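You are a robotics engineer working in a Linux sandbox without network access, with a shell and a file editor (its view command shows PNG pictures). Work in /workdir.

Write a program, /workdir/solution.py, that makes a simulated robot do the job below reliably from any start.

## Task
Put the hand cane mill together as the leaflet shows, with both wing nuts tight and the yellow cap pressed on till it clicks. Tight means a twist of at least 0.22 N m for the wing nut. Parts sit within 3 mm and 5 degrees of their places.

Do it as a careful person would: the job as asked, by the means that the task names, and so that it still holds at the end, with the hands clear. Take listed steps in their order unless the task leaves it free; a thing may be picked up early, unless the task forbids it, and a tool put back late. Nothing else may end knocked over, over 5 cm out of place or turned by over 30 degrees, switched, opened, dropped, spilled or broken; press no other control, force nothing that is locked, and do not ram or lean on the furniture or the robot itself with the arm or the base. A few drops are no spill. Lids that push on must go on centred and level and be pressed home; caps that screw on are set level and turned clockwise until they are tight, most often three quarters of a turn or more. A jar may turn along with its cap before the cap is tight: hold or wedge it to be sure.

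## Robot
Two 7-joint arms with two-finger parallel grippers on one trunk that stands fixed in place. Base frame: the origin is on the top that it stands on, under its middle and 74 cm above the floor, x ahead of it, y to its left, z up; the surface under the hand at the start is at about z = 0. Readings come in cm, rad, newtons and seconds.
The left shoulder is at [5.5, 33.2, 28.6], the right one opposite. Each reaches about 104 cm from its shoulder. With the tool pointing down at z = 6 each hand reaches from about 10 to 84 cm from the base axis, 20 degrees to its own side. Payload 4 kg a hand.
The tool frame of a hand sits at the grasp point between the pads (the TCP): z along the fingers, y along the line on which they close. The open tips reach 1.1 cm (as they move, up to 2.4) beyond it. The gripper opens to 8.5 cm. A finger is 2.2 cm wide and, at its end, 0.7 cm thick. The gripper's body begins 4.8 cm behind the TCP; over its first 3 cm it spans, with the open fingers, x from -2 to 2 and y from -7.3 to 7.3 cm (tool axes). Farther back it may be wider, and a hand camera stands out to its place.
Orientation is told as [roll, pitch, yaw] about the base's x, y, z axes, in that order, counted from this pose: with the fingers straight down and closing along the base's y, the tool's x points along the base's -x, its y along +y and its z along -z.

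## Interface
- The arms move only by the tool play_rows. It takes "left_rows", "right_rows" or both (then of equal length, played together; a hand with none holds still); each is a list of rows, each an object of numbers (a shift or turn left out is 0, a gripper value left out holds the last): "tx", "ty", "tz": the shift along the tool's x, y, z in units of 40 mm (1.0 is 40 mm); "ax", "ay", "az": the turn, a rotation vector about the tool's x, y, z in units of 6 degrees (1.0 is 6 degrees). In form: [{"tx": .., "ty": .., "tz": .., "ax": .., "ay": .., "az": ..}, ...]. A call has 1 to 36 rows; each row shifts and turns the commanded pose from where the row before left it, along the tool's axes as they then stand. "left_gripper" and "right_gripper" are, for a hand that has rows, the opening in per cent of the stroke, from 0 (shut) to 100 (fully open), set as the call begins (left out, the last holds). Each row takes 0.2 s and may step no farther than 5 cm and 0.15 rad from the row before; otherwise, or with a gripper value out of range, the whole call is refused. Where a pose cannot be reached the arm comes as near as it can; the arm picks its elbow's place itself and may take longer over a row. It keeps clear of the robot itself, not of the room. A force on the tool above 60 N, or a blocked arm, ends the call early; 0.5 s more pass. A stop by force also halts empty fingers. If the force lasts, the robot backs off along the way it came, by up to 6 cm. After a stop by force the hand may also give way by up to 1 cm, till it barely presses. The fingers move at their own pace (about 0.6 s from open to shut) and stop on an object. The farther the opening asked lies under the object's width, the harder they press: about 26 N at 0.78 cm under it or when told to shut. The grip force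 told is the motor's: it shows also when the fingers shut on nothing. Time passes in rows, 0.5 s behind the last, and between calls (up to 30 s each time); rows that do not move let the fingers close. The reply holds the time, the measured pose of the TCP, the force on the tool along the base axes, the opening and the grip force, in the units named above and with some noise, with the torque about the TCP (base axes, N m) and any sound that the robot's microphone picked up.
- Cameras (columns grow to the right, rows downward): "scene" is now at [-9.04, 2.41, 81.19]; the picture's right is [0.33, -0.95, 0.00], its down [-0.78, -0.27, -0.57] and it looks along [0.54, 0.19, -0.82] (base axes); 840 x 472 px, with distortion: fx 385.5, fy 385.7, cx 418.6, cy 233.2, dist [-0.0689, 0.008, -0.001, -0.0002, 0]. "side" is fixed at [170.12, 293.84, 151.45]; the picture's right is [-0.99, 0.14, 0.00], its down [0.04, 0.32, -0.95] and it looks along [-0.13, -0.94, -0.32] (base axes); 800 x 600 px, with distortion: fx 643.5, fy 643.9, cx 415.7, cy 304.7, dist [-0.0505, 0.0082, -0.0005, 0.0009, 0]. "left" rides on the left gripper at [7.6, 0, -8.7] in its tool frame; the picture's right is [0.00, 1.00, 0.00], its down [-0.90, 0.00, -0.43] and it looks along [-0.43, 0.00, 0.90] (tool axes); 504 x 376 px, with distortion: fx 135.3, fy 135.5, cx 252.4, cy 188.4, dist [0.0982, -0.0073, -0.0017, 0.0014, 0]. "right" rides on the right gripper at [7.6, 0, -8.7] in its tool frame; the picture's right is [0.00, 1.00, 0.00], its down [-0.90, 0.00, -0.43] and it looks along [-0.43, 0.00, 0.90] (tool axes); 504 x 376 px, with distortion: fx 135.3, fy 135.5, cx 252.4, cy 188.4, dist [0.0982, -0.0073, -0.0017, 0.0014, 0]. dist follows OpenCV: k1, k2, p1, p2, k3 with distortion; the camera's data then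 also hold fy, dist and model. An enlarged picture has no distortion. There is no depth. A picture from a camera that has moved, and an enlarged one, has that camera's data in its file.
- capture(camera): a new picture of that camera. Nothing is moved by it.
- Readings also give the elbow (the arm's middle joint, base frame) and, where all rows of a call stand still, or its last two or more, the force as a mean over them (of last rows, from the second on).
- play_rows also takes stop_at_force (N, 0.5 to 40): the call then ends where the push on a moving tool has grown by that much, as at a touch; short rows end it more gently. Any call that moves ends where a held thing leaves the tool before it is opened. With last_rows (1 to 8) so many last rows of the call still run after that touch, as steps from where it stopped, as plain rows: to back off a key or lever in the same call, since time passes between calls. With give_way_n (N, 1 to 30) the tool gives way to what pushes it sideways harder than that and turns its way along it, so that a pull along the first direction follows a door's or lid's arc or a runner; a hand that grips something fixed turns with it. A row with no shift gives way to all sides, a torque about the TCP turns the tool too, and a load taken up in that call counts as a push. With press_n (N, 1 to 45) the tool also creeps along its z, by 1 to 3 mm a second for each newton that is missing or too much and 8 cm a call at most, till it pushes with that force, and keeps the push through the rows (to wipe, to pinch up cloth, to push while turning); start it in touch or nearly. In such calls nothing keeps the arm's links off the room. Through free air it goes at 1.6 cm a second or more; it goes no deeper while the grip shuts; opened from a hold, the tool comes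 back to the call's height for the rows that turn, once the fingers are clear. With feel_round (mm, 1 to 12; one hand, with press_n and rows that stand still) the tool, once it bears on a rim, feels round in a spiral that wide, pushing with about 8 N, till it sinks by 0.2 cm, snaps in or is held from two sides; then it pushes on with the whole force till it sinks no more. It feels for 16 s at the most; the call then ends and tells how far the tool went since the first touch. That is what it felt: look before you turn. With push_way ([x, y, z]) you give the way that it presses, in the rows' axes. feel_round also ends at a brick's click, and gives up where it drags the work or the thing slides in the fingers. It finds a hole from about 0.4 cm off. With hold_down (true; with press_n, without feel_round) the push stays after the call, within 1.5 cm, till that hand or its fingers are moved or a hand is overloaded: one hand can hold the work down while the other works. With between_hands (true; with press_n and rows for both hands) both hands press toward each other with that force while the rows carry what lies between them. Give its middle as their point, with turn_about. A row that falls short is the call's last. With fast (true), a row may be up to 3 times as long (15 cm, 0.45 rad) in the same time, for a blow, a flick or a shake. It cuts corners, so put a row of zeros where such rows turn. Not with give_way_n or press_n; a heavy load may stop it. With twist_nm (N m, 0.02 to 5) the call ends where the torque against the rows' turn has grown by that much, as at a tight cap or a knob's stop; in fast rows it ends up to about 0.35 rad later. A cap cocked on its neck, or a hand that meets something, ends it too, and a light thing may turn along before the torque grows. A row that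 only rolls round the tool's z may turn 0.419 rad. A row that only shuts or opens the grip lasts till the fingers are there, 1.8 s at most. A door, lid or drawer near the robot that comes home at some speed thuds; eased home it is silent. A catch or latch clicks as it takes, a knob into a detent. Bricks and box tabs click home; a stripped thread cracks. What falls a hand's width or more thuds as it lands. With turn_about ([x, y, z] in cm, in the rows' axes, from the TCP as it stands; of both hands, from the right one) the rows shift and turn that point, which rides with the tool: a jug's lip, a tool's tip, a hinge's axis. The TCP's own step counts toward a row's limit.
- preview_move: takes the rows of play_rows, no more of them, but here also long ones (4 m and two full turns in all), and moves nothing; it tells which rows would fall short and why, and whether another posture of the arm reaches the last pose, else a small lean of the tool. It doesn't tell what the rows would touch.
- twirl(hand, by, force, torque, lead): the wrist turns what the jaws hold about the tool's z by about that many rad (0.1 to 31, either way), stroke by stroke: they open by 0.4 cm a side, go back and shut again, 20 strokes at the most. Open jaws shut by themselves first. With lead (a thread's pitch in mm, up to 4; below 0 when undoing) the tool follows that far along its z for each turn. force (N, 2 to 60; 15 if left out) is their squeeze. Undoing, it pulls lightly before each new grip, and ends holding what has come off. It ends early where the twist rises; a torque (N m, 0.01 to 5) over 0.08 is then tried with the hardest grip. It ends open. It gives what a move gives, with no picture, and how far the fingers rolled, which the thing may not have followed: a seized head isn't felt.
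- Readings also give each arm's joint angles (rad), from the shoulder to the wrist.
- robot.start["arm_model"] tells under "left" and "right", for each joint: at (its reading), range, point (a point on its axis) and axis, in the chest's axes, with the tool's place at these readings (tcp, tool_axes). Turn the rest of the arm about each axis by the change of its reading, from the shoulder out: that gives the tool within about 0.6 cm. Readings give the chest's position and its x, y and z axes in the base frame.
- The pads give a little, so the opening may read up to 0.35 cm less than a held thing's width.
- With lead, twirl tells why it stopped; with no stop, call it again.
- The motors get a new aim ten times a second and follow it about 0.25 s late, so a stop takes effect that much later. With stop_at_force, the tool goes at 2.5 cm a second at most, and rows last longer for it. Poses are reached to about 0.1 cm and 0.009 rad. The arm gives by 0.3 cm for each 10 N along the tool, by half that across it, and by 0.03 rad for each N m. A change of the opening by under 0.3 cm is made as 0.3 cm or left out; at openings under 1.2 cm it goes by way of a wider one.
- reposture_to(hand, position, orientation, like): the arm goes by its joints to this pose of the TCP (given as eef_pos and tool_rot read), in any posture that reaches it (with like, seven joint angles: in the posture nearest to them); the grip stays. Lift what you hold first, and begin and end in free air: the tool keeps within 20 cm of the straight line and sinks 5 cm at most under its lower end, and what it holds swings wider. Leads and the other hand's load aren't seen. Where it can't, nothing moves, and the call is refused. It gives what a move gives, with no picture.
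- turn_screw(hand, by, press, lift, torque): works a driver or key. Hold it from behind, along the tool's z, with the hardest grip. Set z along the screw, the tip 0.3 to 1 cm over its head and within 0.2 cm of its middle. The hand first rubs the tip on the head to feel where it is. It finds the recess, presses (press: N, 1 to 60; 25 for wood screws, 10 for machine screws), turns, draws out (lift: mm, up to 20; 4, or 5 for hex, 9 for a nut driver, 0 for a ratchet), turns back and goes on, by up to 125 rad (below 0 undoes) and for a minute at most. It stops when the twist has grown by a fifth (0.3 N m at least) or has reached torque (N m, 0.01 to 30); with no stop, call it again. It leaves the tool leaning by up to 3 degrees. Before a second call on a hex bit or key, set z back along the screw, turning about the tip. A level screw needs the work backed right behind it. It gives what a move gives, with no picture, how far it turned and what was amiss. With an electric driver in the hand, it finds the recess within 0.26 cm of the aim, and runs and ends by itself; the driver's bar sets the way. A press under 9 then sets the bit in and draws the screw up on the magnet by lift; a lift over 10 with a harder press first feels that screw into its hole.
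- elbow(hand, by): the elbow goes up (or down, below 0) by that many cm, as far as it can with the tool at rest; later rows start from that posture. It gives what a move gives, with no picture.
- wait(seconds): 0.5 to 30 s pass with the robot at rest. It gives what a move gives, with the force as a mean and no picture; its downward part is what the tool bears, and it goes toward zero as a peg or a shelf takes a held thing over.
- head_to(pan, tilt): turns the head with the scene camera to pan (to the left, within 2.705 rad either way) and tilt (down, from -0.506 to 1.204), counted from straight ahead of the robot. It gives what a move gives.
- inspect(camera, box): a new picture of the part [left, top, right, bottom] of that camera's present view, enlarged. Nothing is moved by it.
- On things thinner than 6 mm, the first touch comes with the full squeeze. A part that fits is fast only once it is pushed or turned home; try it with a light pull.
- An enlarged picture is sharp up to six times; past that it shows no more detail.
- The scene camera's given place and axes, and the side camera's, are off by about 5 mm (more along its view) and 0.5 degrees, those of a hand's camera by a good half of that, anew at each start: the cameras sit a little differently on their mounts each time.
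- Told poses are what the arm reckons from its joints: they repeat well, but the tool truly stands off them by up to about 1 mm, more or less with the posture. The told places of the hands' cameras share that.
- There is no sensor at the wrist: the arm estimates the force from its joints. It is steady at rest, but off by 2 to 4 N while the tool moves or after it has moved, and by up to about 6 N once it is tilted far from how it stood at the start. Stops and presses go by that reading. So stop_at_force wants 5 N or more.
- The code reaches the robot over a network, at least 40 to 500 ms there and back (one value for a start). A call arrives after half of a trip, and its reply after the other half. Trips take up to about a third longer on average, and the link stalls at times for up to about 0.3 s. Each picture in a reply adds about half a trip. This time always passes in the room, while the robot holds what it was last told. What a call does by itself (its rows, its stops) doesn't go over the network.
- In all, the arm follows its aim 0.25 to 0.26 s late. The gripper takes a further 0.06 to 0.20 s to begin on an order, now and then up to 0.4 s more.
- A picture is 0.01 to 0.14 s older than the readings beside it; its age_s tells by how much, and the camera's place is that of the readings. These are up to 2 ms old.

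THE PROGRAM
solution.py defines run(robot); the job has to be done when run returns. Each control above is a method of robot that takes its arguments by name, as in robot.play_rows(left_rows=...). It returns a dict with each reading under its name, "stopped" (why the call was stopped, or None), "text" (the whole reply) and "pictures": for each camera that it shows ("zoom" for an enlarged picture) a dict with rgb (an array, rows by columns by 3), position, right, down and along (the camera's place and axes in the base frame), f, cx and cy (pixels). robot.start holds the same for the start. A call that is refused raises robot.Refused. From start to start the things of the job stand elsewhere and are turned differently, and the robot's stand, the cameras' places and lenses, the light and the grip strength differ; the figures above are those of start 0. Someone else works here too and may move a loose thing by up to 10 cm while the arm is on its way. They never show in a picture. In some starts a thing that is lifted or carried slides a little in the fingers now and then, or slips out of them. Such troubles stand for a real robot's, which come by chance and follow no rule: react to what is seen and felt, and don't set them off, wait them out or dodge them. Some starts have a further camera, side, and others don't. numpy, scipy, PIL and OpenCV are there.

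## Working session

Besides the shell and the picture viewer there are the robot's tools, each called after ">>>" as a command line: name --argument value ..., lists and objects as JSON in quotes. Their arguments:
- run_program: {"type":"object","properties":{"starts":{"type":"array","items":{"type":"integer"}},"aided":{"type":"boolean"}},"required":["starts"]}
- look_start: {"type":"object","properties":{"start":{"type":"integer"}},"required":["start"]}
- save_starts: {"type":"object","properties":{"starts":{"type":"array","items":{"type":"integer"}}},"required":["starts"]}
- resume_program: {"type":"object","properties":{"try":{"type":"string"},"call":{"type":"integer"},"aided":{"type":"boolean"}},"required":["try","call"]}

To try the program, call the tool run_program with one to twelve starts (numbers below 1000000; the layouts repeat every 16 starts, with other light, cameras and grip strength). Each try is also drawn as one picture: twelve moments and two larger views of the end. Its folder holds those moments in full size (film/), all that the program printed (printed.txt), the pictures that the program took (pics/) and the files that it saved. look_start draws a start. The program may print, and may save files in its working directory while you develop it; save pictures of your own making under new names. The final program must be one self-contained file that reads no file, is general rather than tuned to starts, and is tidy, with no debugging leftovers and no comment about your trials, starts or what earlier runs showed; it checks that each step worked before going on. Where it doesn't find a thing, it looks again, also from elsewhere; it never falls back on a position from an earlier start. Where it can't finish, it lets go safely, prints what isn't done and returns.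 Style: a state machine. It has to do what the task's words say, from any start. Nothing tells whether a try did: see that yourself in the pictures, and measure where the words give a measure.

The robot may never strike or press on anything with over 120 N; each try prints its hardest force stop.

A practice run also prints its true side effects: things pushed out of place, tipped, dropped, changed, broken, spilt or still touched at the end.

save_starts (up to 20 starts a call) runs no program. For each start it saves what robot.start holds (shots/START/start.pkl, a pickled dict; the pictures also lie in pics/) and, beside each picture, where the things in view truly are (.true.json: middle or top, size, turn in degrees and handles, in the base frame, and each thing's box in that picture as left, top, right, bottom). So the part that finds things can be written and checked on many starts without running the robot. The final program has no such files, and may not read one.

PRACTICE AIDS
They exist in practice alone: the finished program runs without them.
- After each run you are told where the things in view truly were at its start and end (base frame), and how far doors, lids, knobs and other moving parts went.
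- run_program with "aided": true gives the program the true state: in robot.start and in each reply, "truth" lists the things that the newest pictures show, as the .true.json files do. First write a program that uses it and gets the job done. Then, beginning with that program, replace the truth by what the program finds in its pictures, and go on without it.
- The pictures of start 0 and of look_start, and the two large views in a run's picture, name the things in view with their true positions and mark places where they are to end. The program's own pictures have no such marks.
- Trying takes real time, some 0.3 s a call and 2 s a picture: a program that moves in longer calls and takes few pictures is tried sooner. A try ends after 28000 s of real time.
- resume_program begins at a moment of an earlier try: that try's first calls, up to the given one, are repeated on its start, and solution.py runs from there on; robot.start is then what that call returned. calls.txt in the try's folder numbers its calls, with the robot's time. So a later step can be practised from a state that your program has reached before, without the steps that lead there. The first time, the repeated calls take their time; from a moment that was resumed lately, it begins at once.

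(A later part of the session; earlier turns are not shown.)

```bash
cd /workdir && cat src/e_kinds.py src/f_find.py
```

```text
from d_arm import *  # DEV


# ----------------------------------------------------------------------------------------------
# The kinds of things: how they look, how they can lie and how they can be held
# ----------------------------------------------------------------------------------------------
class Hold:
    """The tool's pose in the frame of the thing that it holds, the width there, how much worse it is
    than the best hold, and how far the tool may lean from the vertical with it."""

    def __init__(self, pose, width, cost, lean=1.27):
        self.pose, self.width, self.cost, self.lean = pose, width, cost, lean
        self.opening = round(width + 0.8, 1)


def holds(width, point, tilts, turns=(0,), rest=np.eye(4), depth=0.0, cost=0.0, **limits):
    """Holds on a thing in that rest that close along y, tilted about that line and turned about the
    vertical (in degrees). The pads' ends reach down to depth under the thing's point."""
    found = []
    for tilt, about in itertools.product(np.radians(tilts), np.radians(turns)):
        above = shift(z=0.55 * (1 + abs(math.cos(tilt)) + abs(math.sin(tilt))) - depth)
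        pose = shift(*point) @ inverse(rest) @ above @ turn(z=about) @ turn(y=tilt) @ DOWN @ shift(z=1.1 - tip_reach(width))
        found.append(Hold(pose, width, cost, **limits))
    return found


class Kind:
    """middle: the point that looks like its middle. spot: half the width of its patch of colour.
    rests: for each way of lying on the table, the tilt and the turn after which it looks the same.
    folds: in how many turns about its z it is the same to the hand."""

    def __init__(self, name, count, shape, colour, middle, spot, rests, fill=0.85, folds=1, grips=()):
        self.name, self.count, self.shape, self.colour = name, count, shape, colour
        self.middle, self.spot, self.fill = np.array(middle, float), spot, fill
        self.corners = np.vstack(shape.corners)
        self.radius = float(np.linalg.norm(self.corners - self.middle, axis=1).max())
        self.alike = np.array([turn(z=FULL * k / folds) for k in range(folds)])
        self.holds = list(grips)
        self.rests = []
        for tilt, period in rests:
            x, y, _ = apply(tilt, self.middle)
            self.rests.append((shift(-x, -y, -apply(tilt, self.corners)[:, 2].min()) @ tilt, period))

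    def cloud(self):
        return self.shape.cloud(1.0)

    def fine_cloud(self):
        return self.shape.cloud(0.25)

    def spread(self, rest):
        """How far it reaches from its middle over the table in that rest."""
        return float(np.linalg.norm(apply(self.rests[rest][0], self.corners)[:, :2], axis=1).max())

    def turns(self, rest, step):
        """Its poses in that rest about the origin, turned from each other by about step."""
        pose, period = self.rests[rest]
        count = max(1, round(period / step))
        return [turn(z=period * k / count) @ pose for k in range(count)]


class Thing:
    """One thing of a kind, where it was last seen. rest: how it lies, or None if it leans some other way."""

    def __init__(self, kind, pose, rest=0, score=1.0):
        self.kind, self.pose, self.rest, self.score = kind, pose, rest, score
        self.longness = 0.0

    @property
    def middle(self):
        return apply(self.pose, self.kind.middle)

    @property
    def corners(self):
        return apply(self.pose, self.kind.corners)

    @property
    def period(self):
        """The turn about the vertical after which it looks the same."""
        return FULL if self.rest is None else self.kind.rests[self.rest][1]

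    @property
    def doubt(self):
        """How far off it may be from where it was seen."""
        return ANYHOW if self.rest is None else FLAT * (1, 1, 1, 1, 1, self.period > 0)

    @property
    def body(self):
        return self.kind.shape, self.pose


FULL = 2 * PI
FLAT = np.array([0.6, 0.6, 0, 0, 0, 0.15])  # how far off a thing may be that lies on the table
ANYHOW = np.array([0.5, 0.5, 0.2, 0.15, 0.15, 0.15])  # and one that leans
UPRIGHT, UPSIDE_DOWN, ON_SIDE, ON_FACE, ON_BACK = np.eye(4), turn(x=PI), turn(y=PI / 2), turn(x=PI / 2), turn(x=-PI / 2)
ON_RIMS, ON_WINGS = turn(y=1.107), turn(x=1.97)  # how a bush and a wing nut lie
ON_ONE_WING = [turn(x=1.661) @ turn(z=roll) for roll in (-0.229, 0.229)]
STEEP = (0, 20, -20, 40, -40)
ANY_TILT = (*STEEP, 55, -47, 68)
ROLLER_HOLDS = holds(1.1, (0, 0, 13.4), (0, 20, -20), lean=0.6) + holds(5.2, (0, 0, 5.6), (-45, -55, -65, -90), cost=0.5)

BASE = Kind("base", 1, base_shape(), "green", (0, -0.85, 2.5), 6.0, [(UPRIGHT, FULL)])
RACK = Kind("rack", 1, rack_shape(), "brown", (0, 0, 2.5), 4.0, [(UPRIGHT, PI)])
LEAFLET = Kind("leaflet", 1, leaflet_shape(), "pale", (7.5, 0, 13.5), 12.0, [(UPRIGHT, FULL)])
PLATE = Kind("plate", 1, plate_shape(), "green", (0, 0, 0.7), 2.2, [(UPRIGHT, PI)], folds=2,
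             grips=holds(4.4, (0, 0, 0.2), (28, 40, -28, -40)) + holds(4.4, (1.2, 0, 0.2), (20, -20, 35, -35), (0, 180), cost=0.7)
             + holds(4.4, (0, 0, 0.35), (0,)))
BUSH = Kind("bush", 6, bush_shape(), "yellow", (0, 0, 1.5), 1.6,
            [(UPRIGHT, 0), (UPSIDE_DOWN, 0), (ON_RIMS, FULL), (ON_SIDE, FULL)], folds=24,
            grips=holds(3.2, (0, 0, 1.5), ANY_TILT) + holds(3.2, (0, 0, 2.25), ANY_TILT, rest=UPSIDE_DOWN)
            + holds(3.2, (0, 0, 2.2), (0, 20, -20), (0, 180), ON_SIDE, 1.0))
CAP = Kind("cap", 1, cap_shape(), "yellow", (0, 0, 1.1), 1.2, [(UPRIGHT, 0), (UPSIDE_DOWN, 0), (ON_SIDE, FULL)], folds=24,
           grips=holds(2.5, (0, 0, 0.4), STEEP) + holds(2.5, (0, 0, 1.9), STEEP, rest=UPSIDE_DOWN)
           + holds(2.5, (0, 0, 1.6), (45,), (0,), turn(y=-PI / 2), 0.9) + holds(2.5, (0, 0, 0.6), (45,), (0,), ON_SIDE, 0.9)
           + holds(2.5, (0, 0, 1.0), (0,), (0, 180), ON_SIDE, 0.9))
GEAR = Kind("gear", 3, gear_shape(), "red", (0, 0, 1.2), 2.8, [(UPRIGHT, PI / 3), (UPSIDE_DOWN, PI / 3)], folds=6,
            grips=holds(2.6, (0, 0, 1.45), STEEP))
CRANK = Kind("crank", 1, crank_shape(), "black", (4.5, 0, 1.4), 1.0, [(UPRIGHT, FULL), (ON_FACE, FULL), (ON_BACK, FULL)], 0.55,
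             grips=holds(1.7, (2.9, 0, 0.9), (0, 20, -20), (0, 180)))
SHORT = Kind("short roller", 2, roller_shape(False), "pale", (0, 0, 7.7), 2.6, [(UPRIGHT, 0), (ON_SIDE, FULL)], 0.3, 24, ROLLER_HOLDS)
LONG = Kind("long roller", 1, roller_shape(True), "pale", (0, 0, 7.7), 2.6, [(UPRIGHT, 0), (ON_SIDE, FULL)], 0.3, 24, ROLLER_HOLDS)
GUIDE = Kind("cane guide", 1, guide_shape(), "pale", (0, 0, 4.5), 1.8,
             [(UPRIGHT, PI), (UPSIDE_DOWN, PI), (ON_FACE, FULL), (ON_SIDE, FULL)], 0.5, 2,
             holds(2.2, (0, 0, 3.7), (0, 20, -20)) + holds(2.2, (0, 0, 6.5), STEEP, cost=0.5) + holds(5.0, (0, 0, 6.5), ANY_TILT, (90, -90), ON_FACE, 0.85, 0.3))
NUT = Kind("wing nut", 2, nut_shape(), "pale", (0, 0, 1.25), 1.2,
           [(UPRIGHT, PI), (ON_WINGS, FULL), (UPSIDE_DOWN, PI), *((rest, FULL) for rest in ON_ONE_WING)], 0.45, 2,
           holds(4.2, (0, 0, 1.0), STEEP, (90,)) + holds(4.2, (0, 0, 1.98), ANY_TILT, (90, -90), ON_WINGS, 0.2)
           + holds(4.2, (0, 0, 1.88), ANY_TILT, (90,), UPSIDE_DOWN, 0.4)
           + [hold for rest in ON_ONE_WING for hold in holds(4.2, (0, 0, 1.88), ANY_TILT, (90, -90), rest, 0.6, 0.4)])
ROLLERS = (LONG, SHORT)
PARTS = (PLATE, GEAR, BUSH, CAP, CRANK, SHORT, LONG, GUIDE, NUT)
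from e_kinds import *  # DEV


# ----------------------------------------------------------------------------------------------
# Finding things in pictures
# ----------------------------------------------------------------------------------------------
LIKELY, SURE = 0.36, 0.55  # scores of agreement


def colours(view, region):
    """Masks of the parts' colours in the region, told apart from the table's, which fills most of it."""
    logs = np.log(cv2.GaussianBlur(view.smooth, (0, 0), 1.0) + 4)
    tones = np.dstack([logs[..., 0] - logs[..., 1], logs[..., 2] - logs[..., 1], logs[..., 1]])
    samples = tones[::4, ::4][region[::4, ::4]]
    table = np.array([0.09, -0.19, 0])
    for near in (0.3, 0.15, 0.08):
        close = np.abs(samples - table)[:, :2].max(1) < near
        table = np.median(samples[close], 0) if close.any() else table
    red, blue, light = np.moveaxis(tones - table, 2, 0)
    grey = (np.abs(red + 0.05) < 0.2) & (blue - red > 0.085)
    masks = dict(red=(red > 0.62) & (blue > -0.3), yellow=(blue < -0.5) & (red > 0.05), green=red < -0.35,
                 brown=(red > 0.25) & (red < 0.62) & (blue > -0.5) & (blue < -0.05),
                 table=(np.abs(red) < 0.12) & (np.abs(blue) < 0.13) & (light > -0.75),
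                 black=grey & (light < -0.9), pale=grey & (light > -1.0) | (np.abs(red) < 0.2) & (blue > -0.1) & (light > 0.55))
    return {name: mask & region for name, mask in masks.items()}


def prepare(view, area):
    """Notes the colours in the part of the view that shows the area (a shape and its pose) unhidden."""
    view.region = view.cover(*area)
    for screen in view.screens:
        view.region &= ~view.cover(*screen, 3)
    view.colours = colours(view, view.region)
    return view


def agreement(views, thing, screens=()):
    """How well the thing's edges and colour show, from 0 to 1, in the two views that show it best."""
    scores = []
    for view in views:
        inside = view.cover(*thing.body)
        if not view.clear(thing.middle[None])[0] or (inside & view.region).sum() < 30:
            continue
        around = view.cover(*thing.body, 2 + round(0.25 * thing.kind.spot * view.scale(thing.middle))) & ~inside
        mask = view.colours[thing.kind.colour]
        colour = min(1, mask[inside & view.region].mean() / thing.kind.fill) * (1 - 0.8 * mask[around].sum() / (around.sum() + 1))
        colour *= min(1, 0.4 + 3 * view.colours["table"][around].sum() / (around.sum() + 1))
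        whole = view.holds(view.pixels(apply(thing.pose, thing.kind.corners))).mean()
        scores.append(edge_support([view], *thing.body, screens) * colour * (0.5 + 0.5 * whole))
    best = sorted(scores, reverse=True)[:2] or [0.0]
    return max(0.9 * best[0] if len(best) < 2 else 0.7 * best[0] + 0.3 * best[1], 0.8 * best[0])


def showing(views, thing):
    return [view for view in views if view.holds(view.pixels(thing.middle), -thing.kind.radius * view.scale(thing.middle))]


def refit(views, thing):
    near = showing(views, thing)
    thing.pose = fit(near, *thing.body, thing.doubt, (6, 4, 3), shift(*thing.middle))
    thing.score = agreement(near, thing)
    return thing


def closest_fit(view, thing, poses, span, screens, keep=5):
    """The thing where its edges fit best, tried where it is and within span of the poses. Its score is their support."""
    shape = thing.kind.shape
    poses = [thing.pose, *(pose for _, pose in search(view, shape, poses, span, keep=keep, screens=screens))]
    support, pose = best_fit(view, shape, poses, thing.doubt, shift(*thing.middle), screens)
    return Thing(thing.kind, pose, thing.rest, support)


def other_ways(view, thing, span, screens):
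    """The best reading of the thing if it may lie in any way. One that leans has to fit clearly better."""
    kind, middle, readings = thing.kind, shift(*thing.middle), []
    for rest in range(len(kind.rests)):
        poses = [shift(*thing.middle[:2]) @ pose for pose in kind.turns(rest, min(0.26, 0.75 / kind.spread(rest)))]
        readings.append(closest_fit(view, Thing(kind, poses[0], rest), poses, span, screens))
    tilts = np.vstack([np.zeros(3), *(ring(angle, 0, 12) for angle in (0.25, 0.5, 0.8))])
    for start in (thing, max(readings, key=lambda reading: reading.score)):
        poses = [moved(start.pose, (0, 0, 0, *tilt), middle) for tilt in tilts]
        poses = [shift(z=-apply(pose, kind.corners)[:, 2].min()) @ pose for pose in poses]
        readings.append(closest_fit(view, Thing(kind, start.pose, None), poses, span, screens, 8))
    return max(readings, key=lambda reading: reading.score - 0.12 * (reading.rest is None))


def guesses(view, kind, pixel, mask):
    """The ways in which a thing of this kind could make the patch of the mask at that pixel."""
    found = []
    patch = np.argwhere(mask)[:, ::-1]
    for rest, (pose, _) in enumerate(kind.rests):
        level = apply(pose, kind.middle)[2]
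        spread = kind.spread(rest)
        middle, reach = pixel, spread * view.scale(view.on_level(pixel, level))
        for _ in range(4):
            near = patch[np.linalg.norm(patch - middle, axis=1) < reach]
            middle = near.mean(0) if len(near) else middle
        place = shift(*view.on_level(middle, level)[:2])
        span = max(1.5, 0.5 * spread, 0.25 * kind.radius)
        poses = [place @ turned for turned in kind.turns(rest, min(0.26, 0.75 / spread))]
        for score, best in search(view, kind.shape, poses, span, keep=2, apart=0.3):
            if score > 0.12:
                found.append(refit([view], Thing(kind, best, rest)))
    return found


def overlap(one, other):
    """Whether two things would stand in each other."""
    apart = np.linalg.norm(one.middle - other.middle)
    if not 1.0 < apart < one.kind.radius + other.kind.radius:
        return apart <= 1.0
    middle, prints = min(one, other, key=lambda thing: thing.kind.radius).middle, np.zeros((2, 160, 160), np.uint8)
    for footprint, thing in zip(prints, (one, other)):
        for corners in thing.kind.shape.corners:
            cv2.fillConvexPoly(footprint, cv2.convexHull(((apply(thing.pose, corners) - middle)[:, :2] * 5 + 80).astype(np.int32)), 1)
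    return prints.all(0).sum() > 0.4 * prints.sum((1, 2)).min()


def candidates(view, views, kinds, known=()):
    """The likely readings of the view's coloured patches that the known things leave unexplained, fitted to all views."""
    found = []
    for colour in dict.fromkeys(kind.colour for kind in kinds):
        alike = [kind for kind in kinds if kind.colour == colour]
        size = min(kind.spot for kind in alike) * view.scale(view.on_level(view.size / 2, 0))
        mask, fresh = view.colours[colour].astype(np.uint8), [*known, *found]
        for _ in range(14):
            for thing in fresh:
                if thing.score > SURE:
                    mask[view.cover(*thing.body, 4)] = 0
            fill = cv2.GaussianBlur(mask.astype(np.float32), (0, 0), 0.9 * size)
            if fill.max() < 0.13:
                break
            pixel = np.array(np.unravel_index(fill.argmax(), fill.shape)[::-1])
            tried = sorted((guess for kind in alike for guess in guesses(view, kind, pixel, mask)), key=lambda guess: -guess.score)
            cv2.circle(mask, pixel.tolist(), int(1.8 * size), 0, -1)
            fresh = [refit(views, guess) for guess in tried[:6] if guess.score > max(0.25, 0.6 * tried[0].score)]
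            found += fresh
    return found


def rivals(thing, pool):
    """The readings of the thing's place that agree with the pictures nearly as well as it does."""
    return [other for other in pool if other.score > 0.8 * thing.score and overlap(thing, other)]


def choose(views, pool, wanted, known=()):
    """The things of the wanted kinds (one entry for each thing) that the pool of readings holds.
    Of rival readings the one wins that explains the most edges."""
    wanted, found = list(wanted), []
    pool = sorted((thing for thing in pool if thing.score > LIKELY), key=lambda thing: -thing.score)
    while pool := [thing for thing in pool if thing.kind in wanted and not any(overlap(thing, other) for other in [*known, *found])]:
        near = showing(views, pool[0])
        found.append(max(rivals(pool[0], pool), key=lambda thing: (edge_hits(near, *thing.body) - 0.5).sum()))
        wanted.remove(found[-1].kind)
    return found


def differ(one, other):
    """Whether two readings tell of different things, or of one that lies another way."""
    if one.kind is not other.kind or one.rest != other.rest:
        return True
    return one.period >= PI and abs(wrap(rotvec(one.pose @ inverse(other.pose))[2], one.period)) > 0.4


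def longness(views, roller, screens=()):
    """How much better the long roller's shaft explains the edges there than the short one's."""
    long, short = ((edge_hits(views, kind.shape, roller.pose, screens) - 0.4).sum() for kind in (LONG, SHORT))
    return long - short
```

```bash
cd /workdir && cat src/g_world.py src/h_plan.py
```

```text
from f_find import *  # DEV


# ----------------------------------------------------------------------------------------------
# What stands on the table, and the ways over it
# ----------------------------------------------------------------------------------------------
COLUMN = Shape().lathe([(5.0, 0), (5.0, 60)], 16, False)  # the foot and upper link of an arm
MAST = Shape().lathe([(7.0, 0), (7.0, 60)], 16, False)
MARGINS = (0.25, 0.6, 1.2, 2.5)
MAY_MOVE = 10.0  # how far someone else may have moved a loose thing
UNSEEN_HEIGHT = 28.0  # what is kept clear while the table isn't known


@functools.lru_cache(64)
def hand_points(*widths):
    """Points on the fingers at these openings, and on the rest of the hand at the last."""
    return np.vstack([finger_shape(width).cloud(0.7) for width in widths]), hand_shape(widths[-1]).cloud(1.5)


class Relief:
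    """The heights of the bodies over the table, widened by each of the margins."""
    CELL, CORNER, SIZE = 0.2, np.array([-40.0, -100.0]), (800, 1050)

    def __init__(self, bodies, floor=0.0, margins=MARGINS):
        solids = [apply(pose, corners) for shape, pose in bodies for corners in shape.corners]
        self.heights = np.full((len(margins), *self.SIZE), floor, np.float32)
        for corners in sorted(solids, key=lambda corners: corners[:, 2].max()):
            top = max(floor, float(corners[:, 2].max()))
            outline = cv2.convexHull(np.round((corners[:, 1::-1] - self.CORNER[::-1]) / self.CELL * 8).astype(np.int32))
            for heights, margin in zip(self.heights, margins):
                cv2.fillConvexPoly(heights, outline, top, shift=3)
                cv2.polylines(heights, [outline], True, top, math.ceil(2 * margin / self.CELL - 0.01), shift=3)

    def clearances(self, poses, points):
        """For each margin, pose and point, how high the point stays over the heights."""
        placed = np.asarray(poses, np.float32)[:, :3] @ np.c_[points, np.ones(len(points))].T.astype(np.float32)
        x, y = (np.clip((placed[:, k] - self.CORNER[k]) / self.CELL + 0.5, 0, self.SIZE[k] - 1).astype(int) for k in (0, 1))
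        return placed[:, 2] - self.heights[:, x, y]

    def gaps(self, poses, points):
        """For each margin and pose, the least of the points' clearances."""
        return np.hstack([self.clearances(poses[start:start + 200], points).min(2) for start in range(0, len(poses), 200)])

    def crowding(self, poses, *widths):
        """What it costs to lower the hand to each pose: more the closer it comes to anything, infinite where it touches."""
        fingers, hand = (self.gaps(poses, points) for points in hand_points(*widths))
        costs = (fingers[1] < 0.1) + 0.3 * (fingers[2] < 0.1) + (hand[2] < 1.0) + 0.3 * (hand[3] < 2.0)
        return np.where((fingers[0] < 0.1) | (hand[1] < 0.4), np.inf, costs)

    def free_spots(self, outline, count=20):
        """The places within the outline that have the most room round them."""
        within = np.zeros(self.SIZE, np.uint8)
        cv2.fillConvexPoly(within, ((outline - self.CORNER) / self.CELL)[:, ::-1].astype(np.int32), 1)
        free, inside = (cv2.distanceTransform(mask, cv2.DIST_L2, 5) * self.CELL for mask in (np.uint8(self.heights[0] == 0), within))
        room, spots = np.minimum(free, 2 * inside - 2.0), []
        while len(spots) < count and room.max() > 4.0:
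            cell = np.unravel_index(room.argmax(), room.shape)
            spots.append(self.CORNER + np.array(cell) * self.CELL)
            cv2.circle(room, (int(cell[1]), int(cell[0])), round(11 / self.CELL), 0, -1)
        return spots


class World:
    """All that is known of the table."""

    def __init__(self, arms):
        self.arms = arms
        self.robot = [(MAST, shift()), *((COLUMN, shift(*arm.shoulder[:2])) for arm in arms)]
        self.base = self.rack = self.leaflet = None
        self.loose, self.seated = [], []
        self.top = None  # the outline of what is known to be table, once it has been looked over
        self.shunned = []  # poses of the tool at which something went wrong

    @property
    def things(self):
        return [thing for thing in (self.base, self.rack, self.leaflet, *self.loose, *self.seated) if thing]

    def missing(self):
        """The kinds of the things that have not been found, one entry for each."""
        return [kind for kind in (RACK, *PARTS) for _ in range(kind.count - sum(thing.kind is kind for thing in self.things))]

    def note_top(self):
        feet = np.vstack([apply(self.base.pose, rectangle(25, 20, 0)), *(thing.corners for thing in self.things)])
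        self.top = cv2.convexHull(feet[feet[:, 2] < 1.0, :2].astype(np.float32))[:, 0]

    def on_top(self, points):
        return all(cv2.pointPolygonTest(self.top, (float(x), float(y)), False) > 0 for x, y, _ in points)

    def sort_rollers(self):
        """Lets the loose roller that looks the longest count as the long one."""
        rollers = sorted((thing for thing in self.loose if thing.kind in ROLLERS), key=lambda roller: -roller.longness)
        for roller, kind in zip(rollers, sorted((roller.kind for roller in rollers), key=ROLLERS.index)):
            roller.kind = kind

    def forget(self, thing):
        self.loose = [other for other in self.loose if other is not thing]
        self.rack = None if thing is self.rack else self.rack

    def bodies(self, without=None):
        return [*self.robot, *(thing.body for thing in self.things if thing is not without)]

    def mill(self):
        """The base with what is seated on it, as one shape in the base's frame."""
        shape = Shape().add(BASE.shape, np.eye(4))
        for thing in self.seated:
            shape.add(thing.kind.shape, inverse(self.base.pose) @ thing.pose)
        return shape

    def relief(self, without=None):
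        return Relief(self.bodies(without), UNSEEN_HEIGHT if self.top is None else 0.0)

    def route(self, arm, goal, widths, load=None):
        """The poses of a short and clear way to above the goal: straight up, then across."""
        relief = self.relief(load)
        maybe = Relief([thing.body for thing in self.loose if thing is not load], margins=(MAY_MOVE,))
        points = list(hand_points(*widths))
        if load:
            points.append(apply(inverse(arm.pose) @ load.pose, load.kind.cloud))
        points, ways = np.vstack(points), []
        for level, hump in itertools.product((0, 10, 15, 20, 25, 30, 35, 41, 48), (0, 0.2, 0.45)):
            start, end = arm.raised(arm.pose, level), arm.raised(goal, level)
            length = start[2, 3] - arm.pose[2, 3] + end[2, 3] - goal[2, 3] + 60 * hump
            if ways and length > min(cost for cost, _ in ways):
                continue
            poses = np.array(arm.swing(start, end, hump))
            near = (relief.gaps(np.concatenate([poses, (poses[1:] + poses[:-1]) / 2]), points) < np.array(MARGINS)[:, None]).sum(1)
            strain = np.maximum(0, 0.1 - arm.postures(poses)[1]).sum()
            cost = length + near @ (3000, 300, 30, 8) + 10 * (maybe.gaps(poses, points) < 1.0).sum() + 200 * strain
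            ways.append((cost, [start, start, *poses, end]))
        return min(ways, key=lambda way: way[0])[1]
from g_world import *  # DEV


# ----------------------------------------------------------------------------------------------
# Choosing the arm and the hold, and where a part has to be set down to be taken anew
# ----------------------------------------------------------------------------------------------
REGRIP = 4.0  # the cost of setting a part down on the way
SHAKY = ((LONG, 0), (SHORT, 0), (NUT, 2), (NUT, 3), (NUT, 4))  # rests in which nothing is set down on the table
NUDGES = np.vstack([ring(length, 0, 12) for length in (3.0, 5.5, 9.0)])


class Leg:
    """One carry or drag. grasp: the tool's pose in the thing's frame. end: the thing's pose at the end,
    and rest its way of lying there, or None at its seat."""

    def __init__(self, arm, hold, grasp, end, rest, dragged=False):
        self.arm, self.hold, self.grasp, self.end, self.rest, self.dragged = arm, hold, grasp, end, rest, dragged


def reach_costs(arm, poses, rise):
    """How hard it is for the arm to come down to each pose from so much higher."""
    margin = np.minimum(arm.postures(poses)[1], arm.postures(shift(z=rise) @ poses)[1])
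    return np.where(margin > 0, 2.5 * np.maximum(0, 1 - margin / 0.4) ** 2, np.inf)


def tool_costs(world, relief, tools, hold, rise=7.0, upright=0.5):
    """For each arm, the cost of the hold at each of the tool's poses. upright weighs the tool's lean."""
    costs = np.full((len(world.arms), *tools.shape[:-2]), np.inf)
    usable = (np.abs(tools[..., 2, 1]) < 0.1) & (tools[..., 2, 2] < -math.cos(hold.lean))
    costs[:, usable] = [reach_costs(arm, tools[usable], rise) for arm in world.arms]
    usable &= np.isfinite(costs).any(0)
    if usable.any():
        tools = tools[usable]
        lean = np.arccos(np.clip(-tools[:, 2, 2], -1, 1))
        failed = sum(np.abs((tools - tool) * (3, 3, 3, 1)).max((1, 2)) < 1.0 for tool in world.shunned)
        costs[:, usable] += hold.cost + relief.crowding(tools, hold.width, hold.opening) + upright * lean ** 2 + 3.0 * failed
    return costs


def hold_costs(world, relief, kind, poses, sweep=(0.0,), **options):
    """The cost of each hold on the thing at each pose, by pose, arm, hold and turn that leaves it alike.
    The hand has to be able to turn it there through the angles of sweep."""
    placed = np.array([(np.array(poses) @ turn(z=angle))[:, None] @ kind.alike for angle in sweep])
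    costs = np.array([tool_costs(world, relief, placed @ hold.pose, hold, **options).max(1) for hold in kind.holds])
    return costs.transpose(2, 1, 0, 3)


def stands(world, relief, thing, nudges=()):
    """The (pose, rest) pairs in which the thing can be set down: at a free spot, nudged, or in the rack."""
    kind = thing.kind
    rests = [rest for rest in range(len(kind.rests)) if (kind, rest) not in SHAKY]
    stops = [(shift(*nudge) @ thing.pose, thing.rest) for nudge in nudges if kind not in ROLLERS or thing.rest]
    stops += [(shift(*spot) @ pose, rest) for spot in relief.free_spots(world.top) for rest in rests for pose in kind.turns(rest, PI / 4)]
    clear = relief.gaps([pose for pose, _ in stops], kind.cloud)[2] > -0.1 if stops else []
    stops = [(pose, rest) for (pose, rest), free in zip(stops, clear) if free and world.on_top(apply(pose, kind.cloud[::10]))]
    if kind in ROLLERS and world.rack:
        others = [other.middle for other in world.loose if other is not thing]
        holes = [world.rack.pose @ shift(x=x, z=RACK_TOP - STUB) for x in RACK_HOLES]
        stops += [(hole, 0) for hole in holes if all(np.linalg.norm((other - hole[:3, 3])[:2]) > 6 for other in others)]
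    return stops


def pinches(thing):
    """Holds that do for dragging the thing as it lies. The less squarely and fully the pads meet it, the worse they are."""
    cloud, found = apply(thing.pose, thing.kind.fine_cloud), []
    lengthwise = heading(np.linalg.eigh(np.cov(cloud[:, :2].T))[1][:, 1])
    for yaw in lengthwise + np.arange(12) * PI / 12:
        local = apply(turn(z=-yaw), cloud)
        for x in np.arange(local[:, 0].min() + 0.5, local[:, 0].max() - 0.4, 0.3 + 0.06 * thing.kind.radius):
            wide = local[np.abs(local[:, 0] - x) < 1.2]
            band = wide[(np.abs(wide[:, 0] - x) < 0.85) & (wide[:, 2] > 0.33)]
            if len(band) < 10:
                continue
            low, high = wide[:, 1].min(), wide[:, 1].max()
            one, other = band[band[:, 1] < band[:, 1].min() + 0.08], band[band[:, 1] > band[:, 1].max() - 0.08]
            skew = np.linalg.norm(np.maximum(0, np.maximum(one.min(0) - other.max(0), other.min(0) - one.max(0)))[::2]) / (high - low)
            cost = 4 * skew + 3 * (high - low - np.ptp(band[:, 1])) + 0.05 * abs(x - local[:, 0].mean())
            if high - low < 6.5 and cost < 2.5:
                point = x, (low + high) / 2, max(0.11, min(one[:, 2].max(), other[:, 2].max()) - 1.0)
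                for hold in holds(math.ceil((high - low) * 5) / 5, point, STEEP, (0, 180), cost=cost):
                    found.append(Hold(inverse(thing.pose) @ turn(z=yaw) @ hold.pose, hold.width, hold.cost))
    itself = Relief([thing.body])
    return [hold for hold in found if itself.gaps([thing.pose @ hold.pose], np.vstack(hand_points(hold.opening + 0.6)))[0, 0] > 0.1]


def plan_drag(world, relief, thing, stops, remaining):
    """The cost and leg of the best drag to one of the stops, from each of which the rest of the way costs remaining."""
    near = [k for k, (pose, _) in enumerate(stops) if np.allclose(pose[:3, :3], thing.pose[:3, :3]) and np.linalg.norm(pose - thing.pose) < 10]
    best = np.inf, None
    if near:
        ways = np.array([np.linspace(thing.pose, stops[k][0], 7) for k in near])
        buried = (relief.clearances(ways.reshape(-1, 4, 4), thing.kind.cloud)[0] < -0.1).sum(1).reshape(len(near), -1)
        remaining = remaining[near] + np.where((buried <= buried[:, :1]).all(1), 0.1 * buried[:, 1:].any(1), np.inf)
        for hold in pinches(thing):
            if tool_costs(world, relief, ways[0, :1] @ hold.pose, hold).min() + remaining.min() < best[0]:
                across = np.abs(unit(ways[:, -1, :3, 3] - ways[:, 0, :3, 3]) @ np.cross(UP, (thing.pose @ hold.pose)[:3, 1]))
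                costs = tool_costs(world, relief, ways @ hold.pose, hold).max(2) + remaining + across
                arm, end = np.unravel_index(costs.argmin(), costs.shape)
                if costs.min() < best[0]:
                    best = costs.min(), Leg(world.arms[arm], hold, hold.pose, ways[end, -1], thing.rest, True)
    return best


def plan(world, thing, seat, coming=()):
    """The cost of bringing the thing to the seat, and the first leg. With coming, the bodies that
    are to be fitted before it, that leg only makes it ready."""
    kind, now, then = thing.kind, world.relief(thing), Relief([*world.bodies(thing), *coming])
    taking = hold_costs(world, now, kind, [thing.pose])[0]
    ends = [(pose, None) for pose in seat.poses(world)]
    leaving = hold_costs(world, then, kind, [pose for pose, _ in ends], seat.sweep, rise=seat.rise, upright=seat.upright)
    totals = taking.min(2) + leaving.min(3) + (np.inf if coming else 0)
    if totals.min() > REGRIP and (stops := stands(world, then, thing, NUDGES)):
        standing = hold_costs(world, then, kind, [pose for pose, _ in stops])
        onward = leaving.min((0, 3))
        for _ in range(3):
            remaining = REGRIP + (standing.min(3) + onward).min((1, 2))
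            onward = np.minimum(onward, (standing.min(3) + remaining[:, None, None]).min(0))
        ends, leaving = ends + stops, np.concatenate([leaving, standing + remaining[:, None, None, None]])
        totals = np.concatenate([totals, taking.min(2) + leaving[-len(stops):].min(3)])
        if taking.min() > REGRIP or np.isinf(totals.min()):
            cost, leg = plan_drag(world, now, thing, stops, remaining)
            if cost < totals.min():
                return cost, leg
    end, arm, hold = np.unravel_index(totals.argmin(), totals.shape)
    taken, left = kind.alike[taking[arm, hold].argmin()], kind.alike[leaving[end, arm, hold].argmin()]
    pose, rest = ends[end]
    return totals.min(), Leg(world.arms[arm], kind.holds[hold], taken @ kind.holds[hold].pose, pose @ left @ inverse(taken), rest)


def plan_aside(world, carry):
    """The best leg that sets the held thing down again, or None."""
    thing, leg = carry.thing, carry.leg
    kind, relief = thing.kind, world.relief(thing)
    stops = stands(world, relief, thing)
    if leg.dragged or not stops:
        return None
    ends = np.array([pose for pose, _ in stops])[:, None] @ kind.alike
    costs = tool_costs(world, relief, ends @ leg.grasp, leg.hold)[world.arms.index(leg.arm)]
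    stop, left = np.unravel_index(costs.argmin(), costs.shape)
    return Leg(leg.arm, leg.hold, leg.grasp, ends[stop, left], stops[stop][1]) if np.isfinite(costs.min()) else None


def hemmed_in(world, thing, coming):
    """Whether the thing will be hard to take once the coming bodies stand on the mill, and was not before."""
    fixed = [*world.robot, *(other.body for other in world.things if other not in world.loose)]
    now, then = (hold_costs(world, Relief(bodies), thing.kind, [thing.pose]).min() for bodies in (fixed, [*fixed, *coming]))
    return then >= now + 2.0
```

```bash
cd /workdir && cat src/i_rig.py src/j_seats.py
```

```text
from h_plan import *  # DEV


# ----------------------------------------------------------------------------------------------
# Moving about, and looking over the table
# ----------------------------------------------------------------------------------------------
LOOKING_HEIGHT, LOOKING_WIDTH = 38.0, 4.0
WORK_AREA = Shape().box((-68, 68), (-34, 36), (0, 12), False)  # about the base
TILES = [(x, y, 0) for x in (46, 23, 0, -23, -46) for y in (-11, 13)]  # in the base's frame


class Setback(Exception):
    """A step did not go as it should."""


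class Rig:
    """Both arms in their world. Only one works at a time, the other waits out of its way."""

    def __init__(self, robot):
        self.link = Link(robot)
        self.arms = [Arm(self.link, "left"), Arm(self.link, "right")]
        self.world = World(self.arms)

    def travel(self, arm, goal, opening=None, load=None):
        for other in self.arms:
            if other is not arm and not other.parked:
                self.park(other)
        arm.parked = False
        self.go(arm, goal, opening, load)

    def park(self, arm):
        self.go(arm, arm.over(1.0 if arm.sign > 0 else -0.8, 30, 46), LOOKING_WIDTH)
        arm.parked = True

    def go(self, arm, goal, opening, load=None):
        widths = [round(width, 1) for width in sorted([arm.width, arm.width if opening is None else opening])]
        for again in (False, True):
            if again or abs(arm.reading("joint angles")[2]) > 1.5:
                log(self, "twisted", None, None, arm.side, arm.reading("joint angles"), arm.pose[:3, 3])  # DEV
                arm.follow([arm.raised(arm.pose, LOOKING_HEIGHT)] * 2)
                arm.untwist()
                log(self, "untwisted", None, None, arm.reading("joint angles"), arm.pose[:3, 3])  # DEV
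            way = self.world.route(arm, goal, widths, load)
            stopped = arm.follow(way, opening=opening)
            if not stopped and not arm.strays_from(way[-1]):
                arm.lift_elbow()
                stopped = arm.follow([goal] * 3)
                if not stopped and not arm.strays_from(goal):
                    return
            if stopped:
                raise Setback(f"the {arm.side} arm was {stopped}")
            print("strayed", (inverse(way[-1]) @ arm.pose)[:3, 3], rotvec(inverse(way[-1]) @ arm.pose), arm.reading("joint angles"), arm.postures(way[-1])[0])  # DEV
        raise Setback(f"the {arm.side} arm did not get there")

    def viewpoint(self, point, slant, taken=()):
        """The arm and pose from which the point shows at that angle from the vertical, apart from the taken eyes."""
        relief, options = self.world.relief(), []
        for arm in self.arms:
            poses = np.array([arm.over(azimuth, out, LOOKING_HEIGHT) for azimuth in np.arange(-1.7, 1.75, 0.1) for out in range(24, 62, 3)])
            eyes = (poses @ MOUNT)[:, :3, 3]
            sights = unit(point - eyes)
            ahead = np.einsum("nij,ni->nj", poses[:, :3, :3], sights)
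            costs = 10 * np.abs(np.arccos(-sights[:, 2]) - slant) + 0.2 * reach_costs(arm, poses, 0) + 0.3 * arm.parked
            costs += 10 * (np.abs(ahead[:, 0]) > 0.33) + 0.005 * np.linalg.norm(poses[:, :3, 3] - arm.pose[:3, 3], axis=1)
            costs += 3 * relief.crowding(poses, LOOKING_WIDTH) + sum(3.0 * (np.linalg.norm(eyes - eye, axis=1) < 14) for eye in taken)
            options += [(cost, arm, pose) for cost, pose in zip(costs, poses) if np.isfinite(cost)]
        options.sort(key=lambda option: option[0])
        bodies = [*self.world.robot, *(thing.body for thing in self.world.things if np.linalg.norm((thing.middle - point)[:2]) > 2)]
        for _, arm, pose in options[:60]:
            if not any(shape.hides(*apply(inverse(place), [apply(pose, MOUNT[:3, 3])]), apply(inverse(place), [point]))[0] for shape, place in bodies):
                return arm, pose
        return options[0][1:]

    def look_from(self, arm, pose, points):
        self.travel(arm, pose, LOOKING_WIDTH)
        if arm.mount_support < 0.75:
            arm.calibrate()
        return arm.look(points)

    def find_base(self):
        """Looks for the mill's base with the head, in several ways if need be."""
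        for pan in (None, 0.0, 0.7, -0.7):
            if pan is not None:
                self.link.call("head_to", pan=pan, tilt=1.0)
            data = self.link.call("capture", camera="scene")["pictures"]["scene"]
            view = View(data, camera_pose(data))
            red, green, blue = np.moveaxis(view.smooth + 4, 2, 0)
            fill = cv2.GaussianBlur(((green > 1.25 * red) & (green > 1.05 * blue)).astype(np.float32), (0, 0), 18)
            place = shift(*view.on_level(np.unravel_index(fill.argmax(), fill.shape)[::-1], 2.5)[:2])
            poses = [fit([view], BASE.shape, pose, FLAT * 1.5, (5, 3, 2))
                     for _, pose in search(view, BASE.shape, [place @ pose for pose in BASE.turns(0, PI / 36)], 9, keep=6)]
            support, pose = max(((edge_support([view], BASE.shape, pose), pose) for pose in poses), key=lambda result: result[0])
            log(self, "base", None, None, support)  # DEV
            if support > 0.3:
                self.world.base = Thing(BASE, pose)
                return view
        raise Setback("the mill's base is not to be seen")

    def find_leaflet(self, wide, views):
        """The leaflet stands behind the base on the spout's side and faces the work."""
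        base = self.world.base.pose
        poses = [base @ shift(38, 25) @ turn(z=PI / 2 + angle) for angle in np.radians(np.arange(-40, 41, 3))]
        poses = [fit(wide + views, LEAFLET.shape, pose, FLAT * 1.5, (10, 6, 3))
                 for view in wide for _, pose in search(view, LEAFLET.shape, poses, 18, keep=4)]
        self.world.leaflet = Thing(LEAFLET, max(poses, key=lambda pose: edge_support(wide + views, LEAFLET.shape, pose)))

    def scan(self, points):
        """Pictures of the table round the points from above, in an order that spares ways."""
        stops = [(*self.viewpoint(point, 0.0), point) for point in points]
        stops.sort(key=lambda stop: (stop[0].parked, -stop[0].sign, -stop[0].sign * stop[0].postures(stop[1])[0][0]))
        return [self.look_from(arm, pose, point + ring(19, 0, 8)) for arm, pose, point in stops]

    def survey(self):
        """Finds the base, the leaflet, the rack and as many of the parts as show from above."""
        world = self.world
        for arm in self.arms:
            self.park(arm)
        wide = [self.find_base()]
        tiles = apply(world.base.pose, TILES)
        views = self.scan(tiles[:4])
        wide.append(min(self.arms, key=lambda arm: arm.parked).look())
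        views += self.scan(tiles[4:])
        world.base.pose = fit(views, *world.base.body, FLAT * 1.5, (14, 8, 4, 3))
        self.find_leaflet(wide, views)
        self.recognise(views, world.missing())
        log(self, "survey", None, None, len(views), len(world.loose), [kind.name for kind in world.missing()], [round(a.mount_support, 2) for a in self.arms])  # DEV

    def seek(self, near):
        """Looks for the missing parts, first near that point, from above and then from the side."""
        tiles = sorted(apply(self.world.base.pose, TILES), key=lambda tile: np.linalg.norm(tile - near))
        for slant, point in itertools.product((0.0, 0.55), [near * (1, 1, 0), *tiles]):
            if not self.world.missing():
                break
            self.recognise([self.look_from(*self.viewpoint(point, slant), point + ring(17, 0, 8))], self.world.missing())
            log(self, "seek", None, None, slant, point, [kind.name for kind in self.world.missing()])  # DEV

    def recognise(self, views, wanted):
        """Notes the wanted things that the views show, after a second look at the doubtful ones from the side."""
        world = self.world
        known = world.things
        screens = [*world.robot, world.leaflet.body, *(thing.body for thing in world.seated)]
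        kinds, pool = list(dict.fromkeys(wanted)), []
        for view in views:
            view.screens += screens
            prepare(view, (WORK_AREA, world.base.pose))
        for view in views:
            pool += candidates(view, views, kinds, known + pool)
        for thing in choose(views, pool, wanted, known):
            others = rivals(thing, pool)
            if thing.score < SURE or any(differ(thing, other) for other in others):
                size = max(5.0, thing.kind.radius + 2)
                view = self.look_from(*self.viewpoint(thing.middle, 0.6), around(thing.middle, size))
                view.screens += screens
                views.append(prepare(view, (WORK_AREA, world.base.pose)))
                near = [refit(views, other) for other in pool if overlap(thing, other)]
                apart = [other for other in pool if other not in near]
                pool += candidates(view, views, [kind for kind in kinds if kind.colour == thing.kind.colour], known + apart)
        for thing in choose(views, pool, wanted, known):
            if thing.kind is RACK:
                world.rack = thing
            else:
                world.loose.append(thing)
            if thing.kind in ROLLERS:
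                thing.longness = longness(showing(views, thing), thing)
        world.sort_rollers()
        snapshot((world.things, views, pool), f"{self.link.n:03d}_views.pkl")  # DEV
from i_rig import *  # DEV


# ----------------------------------------------------------------------------------------------
# The parts' places on the mill, in the leaflet's order
# ----------------------------------------------------------------------------------------------
class Seat:
    """A part's place in the base's frame. gates: the heights over it at which the part meets a hole or a pin.
    sweep: the angles through which the hand turns it there. upright: how much it matters that the tool
    stands upright. yaws: the ways in which the part may be turned. key: the height at which it meets a
    hexagon. landing: the height at which it comes to rest before it is screwed or pressed home."""

    def __init__(self, kind, place, gates, sweep=(0.0,), upright=1.5, yaws=(0.0,), key=0.0, landing=0.0):
        self.kind, self.at, self.gates = kind, shift(*place), gates
        self.sweep, self.upright, self.yaws, self.key = sweep, upright, yaws, key
        self.landing = landing
        self.rise = gates[0] + 3.0

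    def poses(self, world):
        return [world.base.pose @ self.at @ turn(z=yaw) for yaw in self.yaws]


BORES = (0.0, -PITCH, PITCH)
ROLLER_FOOT, PLATE_TOP = BOSS_TOP + FLANGE - STUB, POST_TOP + PLATE_THICKNESS
GEAR_FOOT = PLATE_TOP + FLANGE
SHORT_TOP, LONG_TOP, SPIGOT_TOP = ROLLER_FOOT + SHORT_HEX, ROLLER_FOOT + LONG_HEX, ROLLER_FOOT + 18.8
CRANK_FOOT = GEAR_FOOT + GEAR_HEIGHT
WIGGLE = (-0.55, 0.0, 0.55)
MESHING = np.radians((6, 18, 30, 42, 54))  # the turns at which a tooth meets a gap of the middle gear
SEATS = [
    *(Seat(BUSH, (x, 0, BOSS_TOP - NECK), (NECK,)) for x in BORES),
    Seat(GUIDE, (*POCKET, POCKET_FLOOR), (BOSS_TOP - POCKET_FLOOR,)),
    *(Seat(SHORT if x else LONG, (x, 0, ROLLER_FOOT), (STUB,)) for x in BORES),
    Seat(PLATE, (0, 0, POST_TOP), (SPIGOT_TOP - POST_TOP, STUD_TOP - POST_TOP)),
    *(Seat(BUSH, (x, 0, PLATE_TOP - NECK), ((SHORT_TOP if x else SPIGOT_TOP) - PLATE_TOP + NECK, NECK)) for x in BORES),
    *(Seat(NUT, (x, 0, PLATE_TOP), (STUD_TOP - PLATE_TOP,), np.linspace(0, -4, 9), 1000, np.arange(6) * PI / 6, landing=0.7)
      for x in (-POST, POST)),
    Seat(GEAR, (0, 0, GEAR_FOOT), (SPIGOT_TOP - GEAR_FOOT,), WIGGLE, key=LONG_TOP - GEAR_FOOT),
    *(Seat(GEAR, (x, 0, GEAR_FOOT), (SHORT_TOP - GEAR_FOOT,), WIGGLE, yaws=MESHING, key=SHORT_TOP - GEAR_FOOT) for x in BORES[1:]),
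    Seat(CRANK, (0, 0, CRANK_FOOT), (SPIGOT_TOP - CRANK_FOOT,), WIGGLE, key=LONG_TOP - CRANK_FOOT),
    Seat(CAP, (0, 0, CRANK_FOOT + HUB_HEIGHT), (SPIGOT_TOP - CRANK_FOOT - HUB_HEIGHT,), upright=1000, landing=0.4),
]
IN_RACK = Seat(SHORT, (0, 0, RACK_TOP - STUB), (STUB,))  # where a roller that lay is stood up
```

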